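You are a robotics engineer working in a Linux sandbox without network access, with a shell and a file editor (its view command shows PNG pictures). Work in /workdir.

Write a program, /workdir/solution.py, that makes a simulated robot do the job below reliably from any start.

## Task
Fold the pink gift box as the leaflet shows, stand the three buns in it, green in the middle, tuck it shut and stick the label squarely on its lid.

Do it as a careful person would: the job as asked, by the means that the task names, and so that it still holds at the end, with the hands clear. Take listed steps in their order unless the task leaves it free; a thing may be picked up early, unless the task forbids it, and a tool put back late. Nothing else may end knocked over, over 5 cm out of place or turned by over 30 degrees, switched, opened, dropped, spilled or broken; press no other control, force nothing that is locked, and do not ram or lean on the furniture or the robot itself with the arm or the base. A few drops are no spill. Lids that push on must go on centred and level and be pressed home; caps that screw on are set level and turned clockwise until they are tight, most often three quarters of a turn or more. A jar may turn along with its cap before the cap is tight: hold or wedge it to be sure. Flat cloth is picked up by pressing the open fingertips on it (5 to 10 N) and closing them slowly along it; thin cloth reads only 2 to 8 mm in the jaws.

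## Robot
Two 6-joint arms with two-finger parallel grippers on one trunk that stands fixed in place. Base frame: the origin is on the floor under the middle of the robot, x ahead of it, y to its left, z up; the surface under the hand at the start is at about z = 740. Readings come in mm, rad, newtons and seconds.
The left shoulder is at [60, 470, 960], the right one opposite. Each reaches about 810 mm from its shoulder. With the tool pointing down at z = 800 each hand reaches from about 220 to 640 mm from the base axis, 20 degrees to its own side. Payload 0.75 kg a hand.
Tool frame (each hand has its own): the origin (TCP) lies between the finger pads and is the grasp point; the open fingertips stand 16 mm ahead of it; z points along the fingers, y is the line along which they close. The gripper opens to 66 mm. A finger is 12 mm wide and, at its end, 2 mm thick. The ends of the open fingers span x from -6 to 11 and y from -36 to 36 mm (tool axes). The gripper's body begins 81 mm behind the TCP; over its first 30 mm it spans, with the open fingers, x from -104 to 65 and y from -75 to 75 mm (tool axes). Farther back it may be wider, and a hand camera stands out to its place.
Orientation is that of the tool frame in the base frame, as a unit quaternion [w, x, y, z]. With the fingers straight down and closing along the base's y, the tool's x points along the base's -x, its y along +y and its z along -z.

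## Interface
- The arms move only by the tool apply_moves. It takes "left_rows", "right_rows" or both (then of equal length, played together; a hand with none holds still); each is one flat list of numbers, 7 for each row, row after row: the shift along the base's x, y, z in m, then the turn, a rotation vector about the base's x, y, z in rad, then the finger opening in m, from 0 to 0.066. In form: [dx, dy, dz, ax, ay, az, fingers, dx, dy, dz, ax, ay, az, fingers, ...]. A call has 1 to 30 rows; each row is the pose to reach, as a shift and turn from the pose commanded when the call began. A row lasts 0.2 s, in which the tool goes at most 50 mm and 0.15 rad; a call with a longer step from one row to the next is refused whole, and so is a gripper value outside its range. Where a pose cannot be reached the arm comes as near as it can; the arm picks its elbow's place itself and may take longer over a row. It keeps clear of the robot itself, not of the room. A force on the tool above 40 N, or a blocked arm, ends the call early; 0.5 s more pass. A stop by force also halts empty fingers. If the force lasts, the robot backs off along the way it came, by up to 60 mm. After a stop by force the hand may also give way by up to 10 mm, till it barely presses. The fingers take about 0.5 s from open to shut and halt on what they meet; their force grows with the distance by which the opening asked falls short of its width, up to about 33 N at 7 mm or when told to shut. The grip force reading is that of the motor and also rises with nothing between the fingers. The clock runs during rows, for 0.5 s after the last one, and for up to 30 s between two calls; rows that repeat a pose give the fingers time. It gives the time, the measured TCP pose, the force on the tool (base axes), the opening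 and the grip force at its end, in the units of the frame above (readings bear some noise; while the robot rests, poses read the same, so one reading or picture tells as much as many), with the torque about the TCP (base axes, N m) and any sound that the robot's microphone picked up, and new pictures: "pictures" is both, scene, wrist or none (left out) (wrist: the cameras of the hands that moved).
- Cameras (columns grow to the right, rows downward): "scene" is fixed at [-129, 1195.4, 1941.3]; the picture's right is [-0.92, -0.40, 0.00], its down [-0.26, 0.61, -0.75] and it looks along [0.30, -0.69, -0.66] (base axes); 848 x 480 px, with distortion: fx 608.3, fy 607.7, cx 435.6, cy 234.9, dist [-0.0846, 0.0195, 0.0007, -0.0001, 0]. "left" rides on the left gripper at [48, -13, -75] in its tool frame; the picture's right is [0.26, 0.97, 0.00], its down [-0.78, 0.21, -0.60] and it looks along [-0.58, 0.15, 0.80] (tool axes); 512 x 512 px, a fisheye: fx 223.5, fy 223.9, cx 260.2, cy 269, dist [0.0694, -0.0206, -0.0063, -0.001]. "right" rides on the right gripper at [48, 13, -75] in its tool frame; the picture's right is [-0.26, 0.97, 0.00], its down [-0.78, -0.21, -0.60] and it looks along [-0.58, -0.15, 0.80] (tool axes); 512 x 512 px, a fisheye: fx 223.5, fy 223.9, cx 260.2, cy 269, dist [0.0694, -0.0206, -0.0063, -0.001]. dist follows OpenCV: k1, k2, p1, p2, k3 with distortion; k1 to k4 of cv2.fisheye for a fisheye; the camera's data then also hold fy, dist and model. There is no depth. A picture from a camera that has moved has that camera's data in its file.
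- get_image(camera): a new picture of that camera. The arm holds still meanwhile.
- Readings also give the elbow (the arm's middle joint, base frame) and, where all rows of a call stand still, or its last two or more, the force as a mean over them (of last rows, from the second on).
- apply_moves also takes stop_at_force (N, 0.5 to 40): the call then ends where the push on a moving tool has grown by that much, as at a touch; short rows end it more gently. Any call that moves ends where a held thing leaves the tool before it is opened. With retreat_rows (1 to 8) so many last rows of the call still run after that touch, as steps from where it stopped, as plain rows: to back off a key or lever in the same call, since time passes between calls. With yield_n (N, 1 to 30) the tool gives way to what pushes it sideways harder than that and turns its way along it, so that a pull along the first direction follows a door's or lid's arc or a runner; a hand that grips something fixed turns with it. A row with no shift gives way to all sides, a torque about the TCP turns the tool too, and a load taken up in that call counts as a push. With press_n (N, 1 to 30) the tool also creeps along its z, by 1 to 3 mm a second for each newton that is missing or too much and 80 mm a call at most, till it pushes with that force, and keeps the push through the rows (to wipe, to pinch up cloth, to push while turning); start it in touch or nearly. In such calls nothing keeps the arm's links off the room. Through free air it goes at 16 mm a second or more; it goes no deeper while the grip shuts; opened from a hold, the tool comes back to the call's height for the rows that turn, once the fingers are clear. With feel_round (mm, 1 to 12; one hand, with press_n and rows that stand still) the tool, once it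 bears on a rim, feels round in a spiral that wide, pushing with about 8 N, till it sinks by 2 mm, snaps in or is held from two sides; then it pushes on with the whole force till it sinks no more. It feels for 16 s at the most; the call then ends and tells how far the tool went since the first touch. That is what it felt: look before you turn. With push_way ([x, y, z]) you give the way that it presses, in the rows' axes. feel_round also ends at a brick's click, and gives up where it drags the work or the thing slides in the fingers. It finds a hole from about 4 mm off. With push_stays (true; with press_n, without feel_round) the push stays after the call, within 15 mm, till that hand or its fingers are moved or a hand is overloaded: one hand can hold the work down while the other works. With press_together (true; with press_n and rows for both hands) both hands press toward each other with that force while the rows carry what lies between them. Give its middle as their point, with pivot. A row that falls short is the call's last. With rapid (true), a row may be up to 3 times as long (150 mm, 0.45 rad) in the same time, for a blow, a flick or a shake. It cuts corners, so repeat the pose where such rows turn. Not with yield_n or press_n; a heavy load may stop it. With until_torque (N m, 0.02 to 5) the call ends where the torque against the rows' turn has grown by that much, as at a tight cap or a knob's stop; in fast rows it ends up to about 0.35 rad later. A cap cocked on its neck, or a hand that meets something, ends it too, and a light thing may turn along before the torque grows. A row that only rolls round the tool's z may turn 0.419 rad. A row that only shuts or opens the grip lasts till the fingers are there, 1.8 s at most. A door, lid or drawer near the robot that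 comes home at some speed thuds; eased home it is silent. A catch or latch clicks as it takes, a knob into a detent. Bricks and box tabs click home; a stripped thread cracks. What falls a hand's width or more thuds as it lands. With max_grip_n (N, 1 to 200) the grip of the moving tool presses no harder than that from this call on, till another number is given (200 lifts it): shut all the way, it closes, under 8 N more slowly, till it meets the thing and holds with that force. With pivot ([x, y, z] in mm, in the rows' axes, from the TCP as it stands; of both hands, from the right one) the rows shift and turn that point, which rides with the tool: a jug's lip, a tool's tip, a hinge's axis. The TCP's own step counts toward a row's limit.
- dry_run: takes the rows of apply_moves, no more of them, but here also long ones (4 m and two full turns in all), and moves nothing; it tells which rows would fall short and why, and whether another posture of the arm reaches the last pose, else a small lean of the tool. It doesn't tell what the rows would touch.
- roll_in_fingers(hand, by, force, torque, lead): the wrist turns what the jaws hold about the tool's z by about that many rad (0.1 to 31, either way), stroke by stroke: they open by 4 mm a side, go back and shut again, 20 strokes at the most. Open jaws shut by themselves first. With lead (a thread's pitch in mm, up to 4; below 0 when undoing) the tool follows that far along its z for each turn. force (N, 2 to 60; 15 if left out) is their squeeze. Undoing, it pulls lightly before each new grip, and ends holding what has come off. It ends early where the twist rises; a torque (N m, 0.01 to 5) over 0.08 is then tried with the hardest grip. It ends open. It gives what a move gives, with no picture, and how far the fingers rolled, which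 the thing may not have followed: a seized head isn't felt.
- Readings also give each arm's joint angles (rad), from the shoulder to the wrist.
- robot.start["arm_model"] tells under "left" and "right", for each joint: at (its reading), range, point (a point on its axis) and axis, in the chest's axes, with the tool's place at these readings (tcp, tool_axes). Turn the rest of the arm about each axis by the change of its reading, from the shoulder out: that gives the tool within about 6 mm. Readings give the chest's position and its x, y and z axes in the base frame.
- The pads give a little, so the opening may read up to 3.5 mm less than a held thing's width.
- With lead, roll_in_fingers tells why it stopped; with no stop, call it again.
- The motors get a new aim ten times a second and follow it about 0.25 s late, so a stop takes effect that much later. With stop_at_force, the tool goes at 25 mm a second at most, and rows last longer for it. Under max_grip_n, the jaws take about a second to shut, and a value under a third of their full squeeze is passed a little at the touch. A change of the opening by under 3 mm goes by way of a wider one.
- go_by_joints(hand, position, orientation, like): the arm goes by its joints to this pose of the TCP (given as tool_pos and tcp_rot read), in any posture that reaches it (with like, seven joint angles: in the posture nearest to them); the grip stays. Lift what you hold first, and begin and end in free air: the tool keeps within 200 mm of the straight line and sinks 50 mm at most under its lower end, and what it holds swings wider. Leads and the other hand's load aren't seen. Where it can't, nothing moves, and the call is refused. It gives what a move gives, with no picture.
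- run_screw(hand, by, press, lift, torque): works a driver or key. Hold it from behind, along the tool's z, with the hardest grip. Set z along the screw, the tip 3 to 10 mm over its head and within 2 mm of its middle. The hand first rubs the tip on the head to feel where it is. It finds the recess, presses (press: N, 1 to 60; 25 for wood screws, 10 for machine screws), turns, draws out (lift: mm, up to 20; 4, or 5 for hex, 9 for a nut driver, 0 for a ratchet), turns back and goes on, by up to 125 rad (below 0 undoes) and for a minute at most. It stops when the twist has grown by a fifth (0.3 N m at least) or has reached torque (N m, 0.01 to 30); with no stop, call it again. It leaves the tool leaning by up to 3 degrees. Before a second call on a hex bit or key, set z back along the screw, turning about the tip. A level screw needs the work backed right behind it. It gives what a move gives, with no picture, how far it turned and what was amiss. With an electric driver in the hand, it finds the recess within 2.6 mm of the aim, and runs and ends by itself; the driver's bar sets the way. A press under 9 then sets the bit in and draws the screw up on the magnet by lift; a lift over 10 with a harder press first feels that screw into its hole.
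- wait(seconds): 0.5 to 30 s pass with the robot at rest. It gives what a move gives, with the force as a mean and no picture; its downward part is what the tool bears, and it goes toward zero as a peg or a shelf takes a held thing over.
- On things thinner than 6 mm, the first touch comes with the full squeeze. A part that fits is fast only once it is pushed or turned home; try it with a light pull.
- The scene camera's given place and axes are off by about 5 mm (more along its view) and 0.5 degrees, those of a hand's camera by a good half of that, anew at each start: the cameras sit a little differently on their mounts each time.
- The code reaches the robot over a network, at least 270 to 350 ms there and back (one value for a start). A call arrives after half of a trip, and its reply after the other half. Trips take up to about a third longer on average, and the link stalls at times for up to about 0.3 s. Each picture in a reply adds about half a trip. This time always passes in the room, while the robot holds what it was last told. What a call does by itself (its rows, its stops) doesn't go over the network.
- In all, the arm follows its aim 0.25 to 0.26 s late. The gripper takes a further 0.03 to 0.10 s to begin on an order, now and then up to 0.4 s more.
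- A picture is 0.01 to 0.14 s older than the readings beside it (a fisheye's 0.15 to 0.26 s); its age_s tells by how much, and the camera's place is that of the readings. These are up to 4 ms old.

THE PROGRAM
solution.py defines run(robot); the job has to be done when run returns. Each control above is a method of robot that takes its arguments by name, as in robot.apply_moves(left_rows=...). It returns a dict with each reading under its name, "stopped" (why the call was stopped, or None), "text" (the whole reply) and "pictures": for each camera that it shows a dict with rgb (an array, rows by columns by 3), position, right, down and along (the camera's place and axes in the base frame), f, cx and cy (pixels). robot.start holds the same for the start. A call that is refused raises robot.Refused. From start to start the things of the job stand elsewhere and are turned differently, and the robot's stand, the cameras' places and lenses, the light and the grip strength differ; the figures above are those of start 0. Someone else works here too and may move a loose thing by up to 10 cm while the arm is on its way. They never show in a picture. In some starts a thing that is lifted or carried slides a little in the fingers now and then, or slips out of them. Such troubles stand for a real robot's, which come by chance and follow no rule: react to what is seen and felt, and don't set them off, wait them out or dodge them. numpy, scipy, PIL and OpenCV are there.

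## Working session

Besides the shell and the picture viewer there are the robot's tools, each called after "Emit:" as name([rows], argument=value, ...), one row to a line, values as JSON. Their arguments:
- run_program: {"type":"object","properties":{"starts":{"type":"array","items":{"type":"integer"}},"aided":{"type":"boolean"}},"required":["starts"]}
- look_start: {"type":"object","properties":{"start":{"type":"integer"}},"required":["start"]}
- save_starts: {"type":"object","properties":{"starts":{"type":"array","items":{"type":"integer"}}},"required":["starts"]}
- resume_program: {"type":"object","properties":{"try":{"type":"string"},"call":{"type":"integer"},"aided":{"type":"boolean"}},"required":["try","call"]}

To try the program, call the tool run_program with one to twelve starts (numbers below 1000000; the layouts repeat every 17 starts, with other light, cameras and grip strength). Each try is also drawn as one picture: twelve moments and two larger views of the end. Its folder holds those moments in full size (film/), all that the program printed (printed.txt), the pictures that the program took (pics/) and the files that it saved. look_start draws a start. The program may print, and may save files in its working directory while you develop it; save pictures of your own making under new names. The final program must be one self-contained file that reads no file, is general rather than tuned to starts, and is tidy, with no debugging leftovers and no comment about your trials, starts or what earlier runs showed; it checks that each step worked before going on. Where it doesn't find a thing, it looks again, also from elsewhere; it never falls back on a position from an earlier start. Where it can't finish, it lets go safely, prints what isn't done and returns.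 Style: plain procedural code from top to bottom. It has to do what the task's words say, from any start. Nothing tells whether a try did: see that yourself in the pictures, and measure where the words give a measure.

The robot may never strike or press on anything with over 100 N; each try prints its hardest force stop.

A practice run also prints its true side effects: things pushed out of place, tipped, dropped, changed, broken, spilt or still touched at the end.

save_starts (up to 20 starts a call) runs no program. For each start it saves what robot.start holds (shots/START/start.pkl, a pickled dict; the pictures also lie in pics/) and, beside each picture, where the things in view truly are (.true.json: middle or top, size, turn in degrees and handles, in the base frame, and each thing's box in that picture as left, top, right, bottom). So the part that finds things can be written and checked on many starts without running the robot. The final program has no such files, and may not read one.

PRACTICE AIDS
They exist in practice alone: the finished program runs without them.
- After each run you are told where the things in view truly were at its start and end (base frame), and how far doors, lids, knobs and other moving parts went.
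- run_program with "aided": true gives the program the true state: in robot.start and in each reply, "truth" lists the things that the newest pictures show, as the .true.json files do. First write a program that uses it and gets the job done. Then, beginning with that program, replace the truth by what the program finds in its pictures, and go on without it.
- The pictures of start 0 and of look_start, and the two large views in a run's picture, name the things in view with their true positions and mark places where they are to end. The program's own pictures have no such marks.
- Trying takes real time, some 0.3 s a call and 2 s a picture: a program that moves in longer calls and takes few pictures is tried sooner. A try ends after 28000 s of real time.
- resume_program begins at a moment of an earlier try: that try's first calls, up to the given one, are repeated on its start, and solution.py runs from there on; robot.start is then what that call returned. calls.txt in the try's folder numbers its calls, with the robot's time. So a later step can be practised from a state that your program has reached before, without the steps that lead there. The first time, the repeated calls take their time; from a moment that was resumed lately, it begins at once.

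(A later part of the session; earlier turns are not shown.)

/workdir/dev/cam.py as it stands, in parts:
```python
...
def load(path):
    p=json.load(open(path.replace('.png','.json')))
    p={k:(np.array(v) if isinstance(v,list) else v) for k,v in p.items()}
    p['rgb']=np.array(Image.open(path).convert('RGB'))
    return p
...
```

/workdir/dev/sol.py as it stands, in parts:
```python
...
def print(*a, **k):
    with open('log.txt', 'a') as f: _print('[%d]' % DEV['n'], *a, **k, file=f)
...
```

View /workdir/pics/a.png

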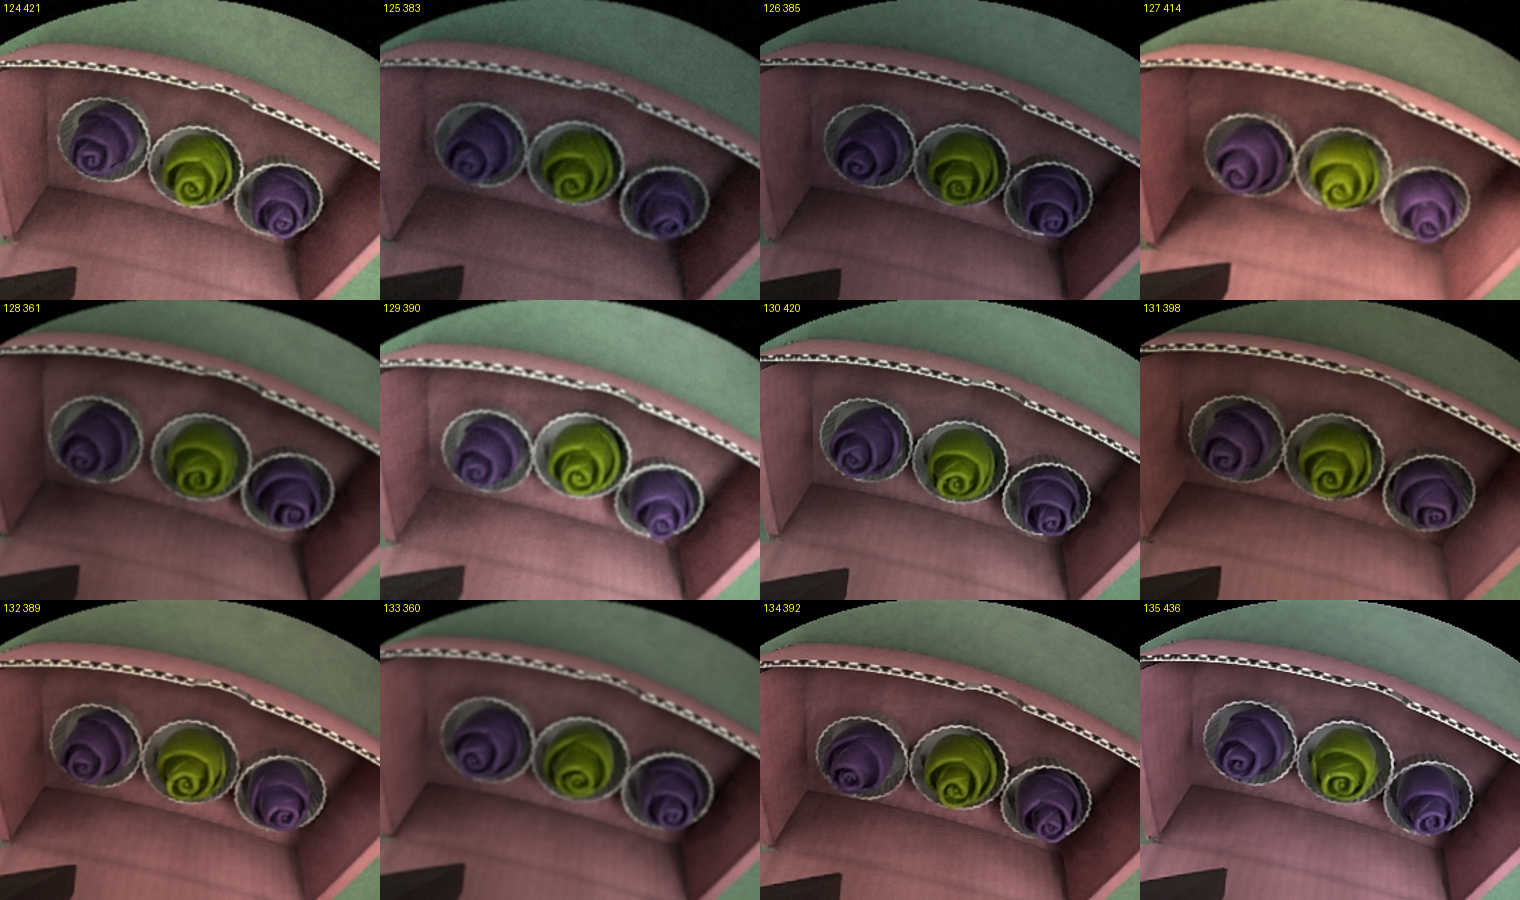

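View /workdir/pics/b.png

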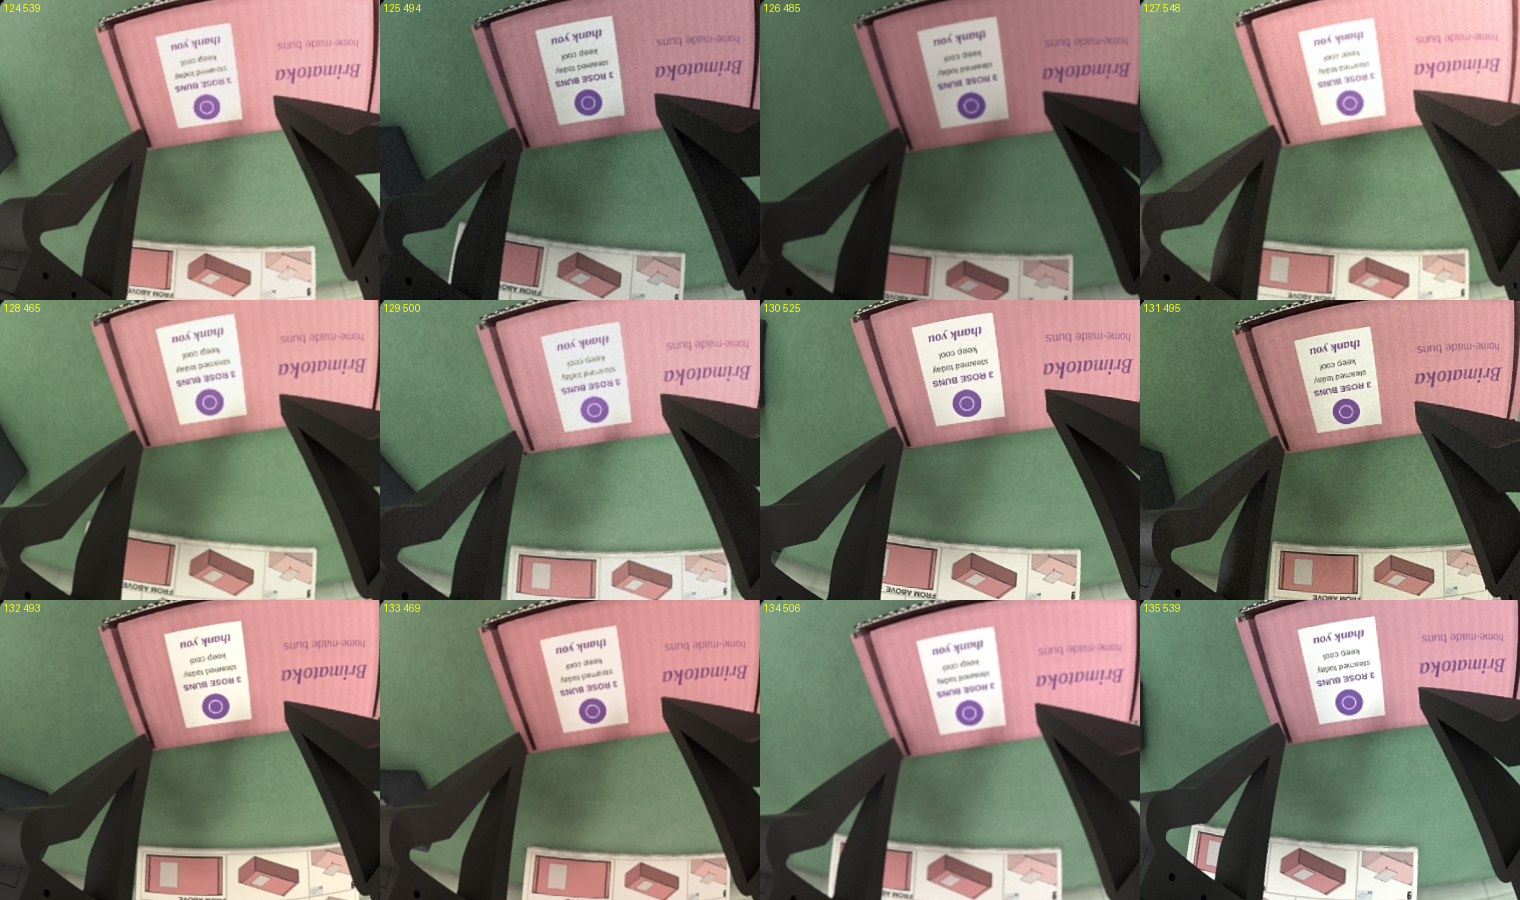

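```bash
cd /workdir && grep -v -E '^[0-9]+ [0-9.]+ s (apply_moves|get_image|wait|go_by_joints)$' runs/097_start124/calls.txt | head -5; python3 - <<'E'
import glob,json
for s,a,b in((124,0,125),(125,0,100),(135,270,440)):
    print(s)
    for f in sorted(glob.glob('runs/097_start%d/pics/*left.json'%s)):
        n=int(f.split('/')[-1][:3])
        if a<=n<=b:
            j=json.load(open(f)); print(n,*[round(x) for x in j['position']],end=' | ')
    print()
E
sed -n '/^def scoop_front_wall/,/^def fold_back_wall/p' src/40_fold.py; grep -n -B8 "the box has moved" solution.py
```

```text
124
0 396 291 1070 | 1 339 223 1030 | 2 456 238 957 | 4 187 188 945 | 6 336 214 920 | 10 453 153 981 | 11 288 144 964 | 13 358 150 953 | 18 417 314 1015 | 25 507 266 848 | 39 417 315 1014 | 45 292 314 848 | 57 416 318 1012 | 59 404 190 892 | 65 342 168 902 | 67 359 178 892 | 72 349 171 904 | 79 270 166 873 | 93 266 188 941 | 96 367 332 912 | 124 365 174 892 | 
125
0 368 272 1096 | 1 337 221 1029 | 2 457 244 960 | 4 181 187 944 | 6 332 215 922 | 10 449 151 982 | 11 281 144 962 | 13 357 150 951 | 18 417 316 1014 | 22 330 288 846 | 34 416 315 1014 | 39 447 248 848 | 51 417 315 1016 | 53 292 148 892 | 59 356 177 900 | 66 269 158 870 | 73 343 156 884 | 92 239 184 942 | 94 329 336 913 | 100 379 168 875 | 
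135
275 259 110 940 | 277 405 175 873 | 283 405 114 885 | 285 261 107 941 | 290 388 204 851 | 296 338 203 852 | 301 313 155 953 | 313 397 64 925 | 321 396 64 928 | 327 394 65 928 | 331 321 114 931 | 335 252 -32 924 | 337 251 -32 922 | 344 506 404 849 | 358 254 -32 919 | 360 254 -37 922 | 368 292 476 849 | 381 251 -36 921 | 383 250 -31 918 | 392 251 -32 920 | 395 251 -33 921 | 399 285 347 848 | 413 250 -30 920 | 415 250 -33 923 | 423 249 -32 922 | 426 248 -29 920 | 434 250 -27 919 | 436 251 -30 922 | 
def scoop_front_wall():
    """Raise the pried front wall with a finger behind it, and pinch it."""
    angle = W["folds"]["front wall"]
    R = ry(-5) @ grip_axes(90, 24, 90)
    overlap = min(58.5 * sin(angle) - 4, 18) / -R[2, 2]

    def behind(angle, up=0, out=0, force=0, gap=62):
        shift, P = panel_frame("front wall", {"front wall": angle})
        point = shift + P @ vec(-110, 50, 0) + overlap * R[:, 2] + vec(-out, 0, up)
        return with_folds("left", {"front wall": angle}, at("left", point, R, gap, (force, 0, 0), finger=-1))

    travel({"left": [behind(angle, 45, 7), front_pinch(90, 20)]})
    W["doubts"].add("front wall")
    move("left", behind(angle, 0, 7), behind(angle), behind(angle, force=1.2), behind(angle, force=2.4),
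         *[behind(a, (a - angle) / 35, 0, 2.4, min(overlap * cos(a) / sin(a) + 20, 62))
           for a in np.linspace(angle, 88, 12)], speed=60)
    where("left", "raised")  # DEV
    move("left", behind(88, 2, force=2.4, gap=0), speed=15, hold=2)
    move("left", *[front_pinch(93, gap, 21 - overlap) for gap in (0, 12, 12)],
         front_pinch(93, 12), front_pinch(93, 12), front_pinch(90), hold=2)
    where("left", "pinched")  # DEV
    W["folds"]["front wall"] = 88


def fold_front_wall():
    if W["folds"]["front wall"] > 82:
        return
    place_blank(vec(374, 35, 0), 9, 3.5)
    travel({"left": [at("left", (-60, 150, 90), grip_axes(90, 0, 120), 66)]})
    hold_down("right", 17, 56, grip_axes(100, 33, 270), gap=46)
    pry("left", "front wall", (-51, 80), 180, 59, 90, 42)
    scoop_front_wall()
    let_go("right", 15)
    move("right", at("right", (30, 150, 90)))
    W["place"] = vec(360, 40, 3)
    move("left", front_pinch(88), speed=50)
    crease_wall(front_pinch, "front wall", "front ear", 88, 152)
    move("left", front_pinch(92, 24), front_pinch(92, 24, 50))
    locate("left", 1)
    W["folds"]["right front ear"] = W["folds"]["left front ear"]
    demand("front wall", 82)


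def raise_back_wall():
    """The back wall has no free edge, so it is drawn up by its ear."""
    pry("left", "left back ear", (70, 99), 90, 48.7, 180, 33)
    under = [at("left", point, grip_axes(60, 33, 170), 30, finger=1) for point in
             ((78, 158, 40), (78, 155, 10), (78, 153, 4.5), (78, 142, 4.5), (78, 139, 13), (77, 132, 22))]
    up = [ear_pinch(a, np.interp(a, (0, 45, 90), (62, 38, -4))) for a in np.linspace(0, 98, 14)]
    travel({"left": under[:1] + up})
    W["doubts"] |= {"back wall", "left back ear"}
    move("left", *under[1:], ear_pinch(0, 62, 30, finger=1), speed=45)
    move("left", ear_pinch(0, 62, 6, finger=1), ear_pinch(0, 62), hold=2)
    demand_card("left", "left back ear")
    move("left", *up)
    where("left", "up")  # DEV
    move("left", ear_pinch(80, -4), ear_pinch(62, 0), ear_pinch(62, 0, 50), ear_pinch(54, 0, 50, 20),
         back_pinch(52, 50, 88))
    W["folds"].update({"back wall": 42, "left back ear": 8})
    locate("left")
    demand("back wall", 28)


def grip_back_wall(angle):
    arrive({"left": [back_pinch(angle, 50, 88)] + [back_pinch(a) for a in np.linspace(angle, 135, 8)]})
    W["doubts"].add("back wall")
    move("left", back_pinch(angle, 50), back_pinch(angle), hold=3)
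    where("left", "deep")  # DEV
    demand_card("left", "back wall")


def leave_back_wall():
    move("left", back_pinch(88), back_pinch(88, 40), back_pinch(88, 40, 88))


def fold_back_wall():
1013-
1014-def arrive(paths):
1015-    """Travel to where the work begins, and make sure that the box has stayed where it was."""
1016-    travel(paths)
1017-    state, views = box_state(), [add_card_channels(look(next(iter(paths))))]
1018-    fit, sigma, share = refine_state(views, state, np.r_[25, 25, 12, np.full(len(NAMES) - 1, 2)], (12, 8, 5, 3, 3))
1019-    in_view = seen_edges(views[0], state)["length"].sum() > 250
1020-    if in_view and (share < 0.4 or (np.abs(fit - state) > 4 + 2 * sigma)[:3].any()):
1021:        raise Trouble("the box has moved")
```

```bash
cd /workdir && python3 - <<'E'
import glob,json
from PIL import Image, ImageDraw
fs=[f for f in sorted(glob.glob('runs/097_start135/pics/*left.png')) if 17<=int(f.split('/')[-1][:3])<=100]
for f in fs:
    j=json.load(open(f[:-3]+'json')); print(f.split('/')[-1][:3],*[round(x) for x in j['position']],end=' | ')
fs=fs[:10]+['runs/097_start124/pics/079_left.png','runs/097_start124/pics/093_left.png']
S=Image.new('RGB',(1360,1020))
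for k,f in enumerate(fs):
    S.paste(Image.open(f).resize((340,340)),(340*(k%4),340*(k//4))); ImageDraw.Draw(S).text((340*(k%4)+3,340*(k//4)+2),f[14:17]+' '+f.split('/')[-1][:3],fill=(255,255,0))
S.save('pics/a.png')
E
echo; sed -n 68,82p runs/097_start124/calls.txt | tr '\n' ';'
```

```text
018 420 316 1017 | 025 321 318 848 | 037 420 316 1016 | 042 278 228 847 | 054 421 316 1015 | 061 553 191 852 | 082 173 82 939 | 084 222 247 913 | 086 419 315 1014 | 089 321 392 1015 | 091 510 379 1014 | 093 466 197 1017 | 097 564 189 850 | 
68 157.8 s apply_moves;69 162.2 s apply_moves;70 164.7 s apply_moves;71 165.1 s get_image;72 169.1 s apply_moves;73 169.5 s get_image;74 173.1 s apply_moves;75 177.4 s apply_moves;76 177.8 s get_image;77 180.9 s apply_moves;78 183.3 s apply_moves;79 188.6 s apply_moves;80 190.8 s apply_moves;81 193.6 s apply_moves;82 195.9 s apply_moves;
```

View /workdir/pics/a.png

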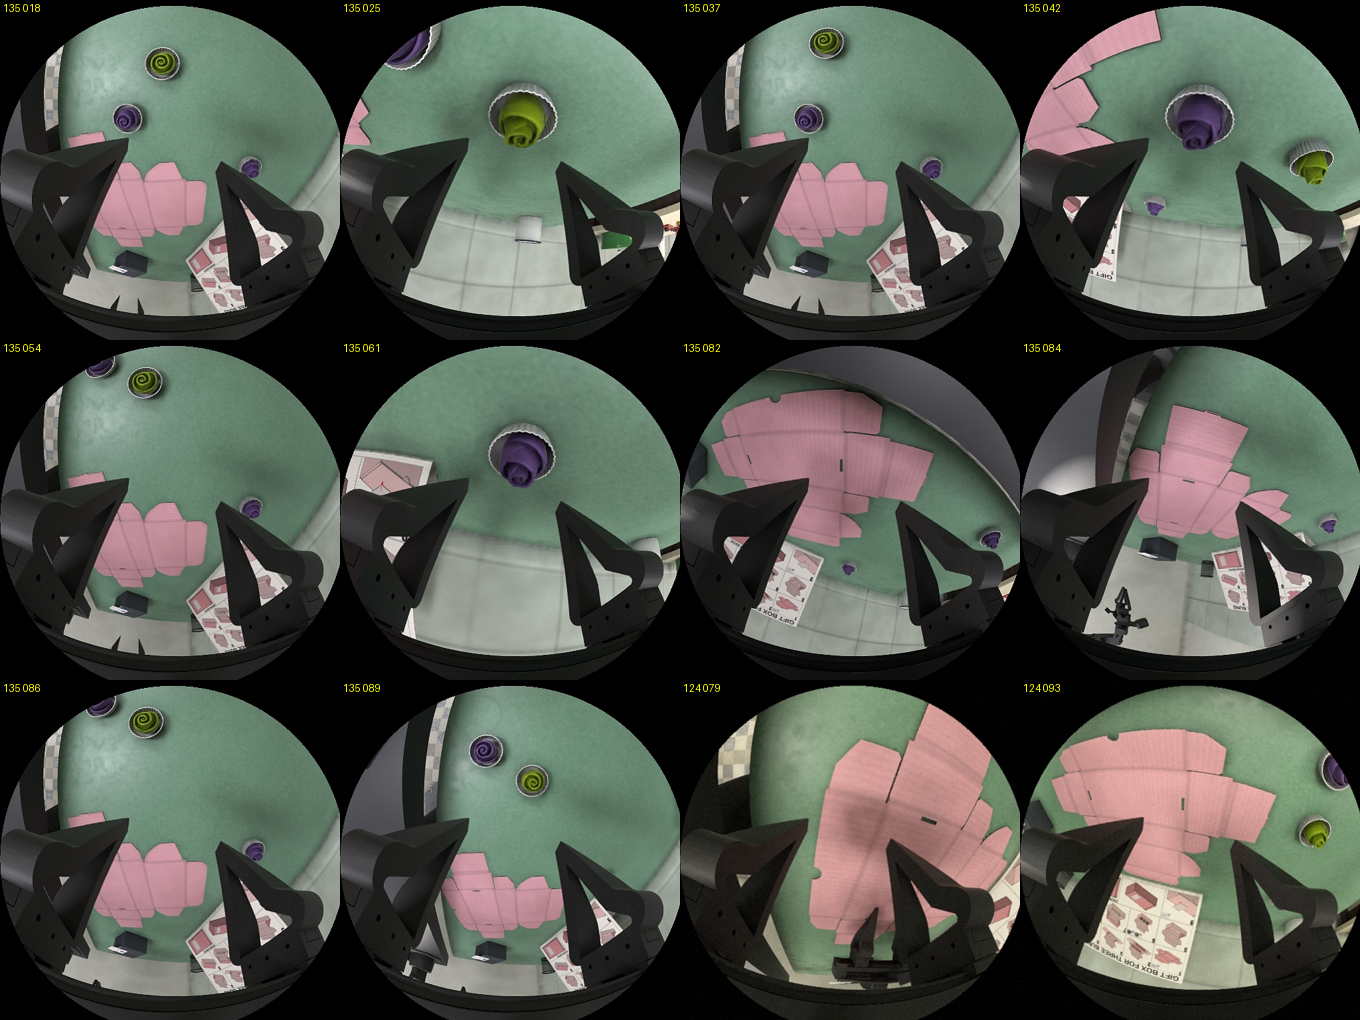

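```bash
cd /workdir && cmp solution.py runs/097_start135/solution.py && cmp solution.py tidy_v3.py && python3 -m py_compile solution.py && echo "same as tested, compiles"; grep -c -i -E "# DEV|truth|pickle|\bopen\(|imwrite" solution.py; grep -n "print(" solution.py; for d in runs/097_start*; do echo "${d##*start}: $(cut -c1-70 $d/printed.txt | tr '\n' ';')"; done
```

```text
same as tested, compiles
0
2106:                print("The label lies %.0f mm and %.0f degrees off its place." % (off, abs(found[1])))
2168:            print("Trouble:", trouble)
2189:            print("Not done:", "; ".join(name for name, _ in STEPS[k:]))
2194:        print("The hands may not be clear:", trouble)
124: Trouble: the arm stopped: stopped in row 13 (left hand): the force on ;Trouble: the front wall is not between the fingers;Trouble: the left lid wing stands at 84 degrees;
125: 
126: 
127: Trouble: a bun is no longer where it was;Trouble: the box has moved;
128: 
129: 
130: Trouble: a bun is no longer where it was;
131: Trouble: a bun is no longer where it was;
132: Trouble: a bun is no longer where it was;
133: 
134: Trouble: a bun is no longer where it was;
135: Trouble: the arm stopped: stopped in row 2 (left hand): the held thing;
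```

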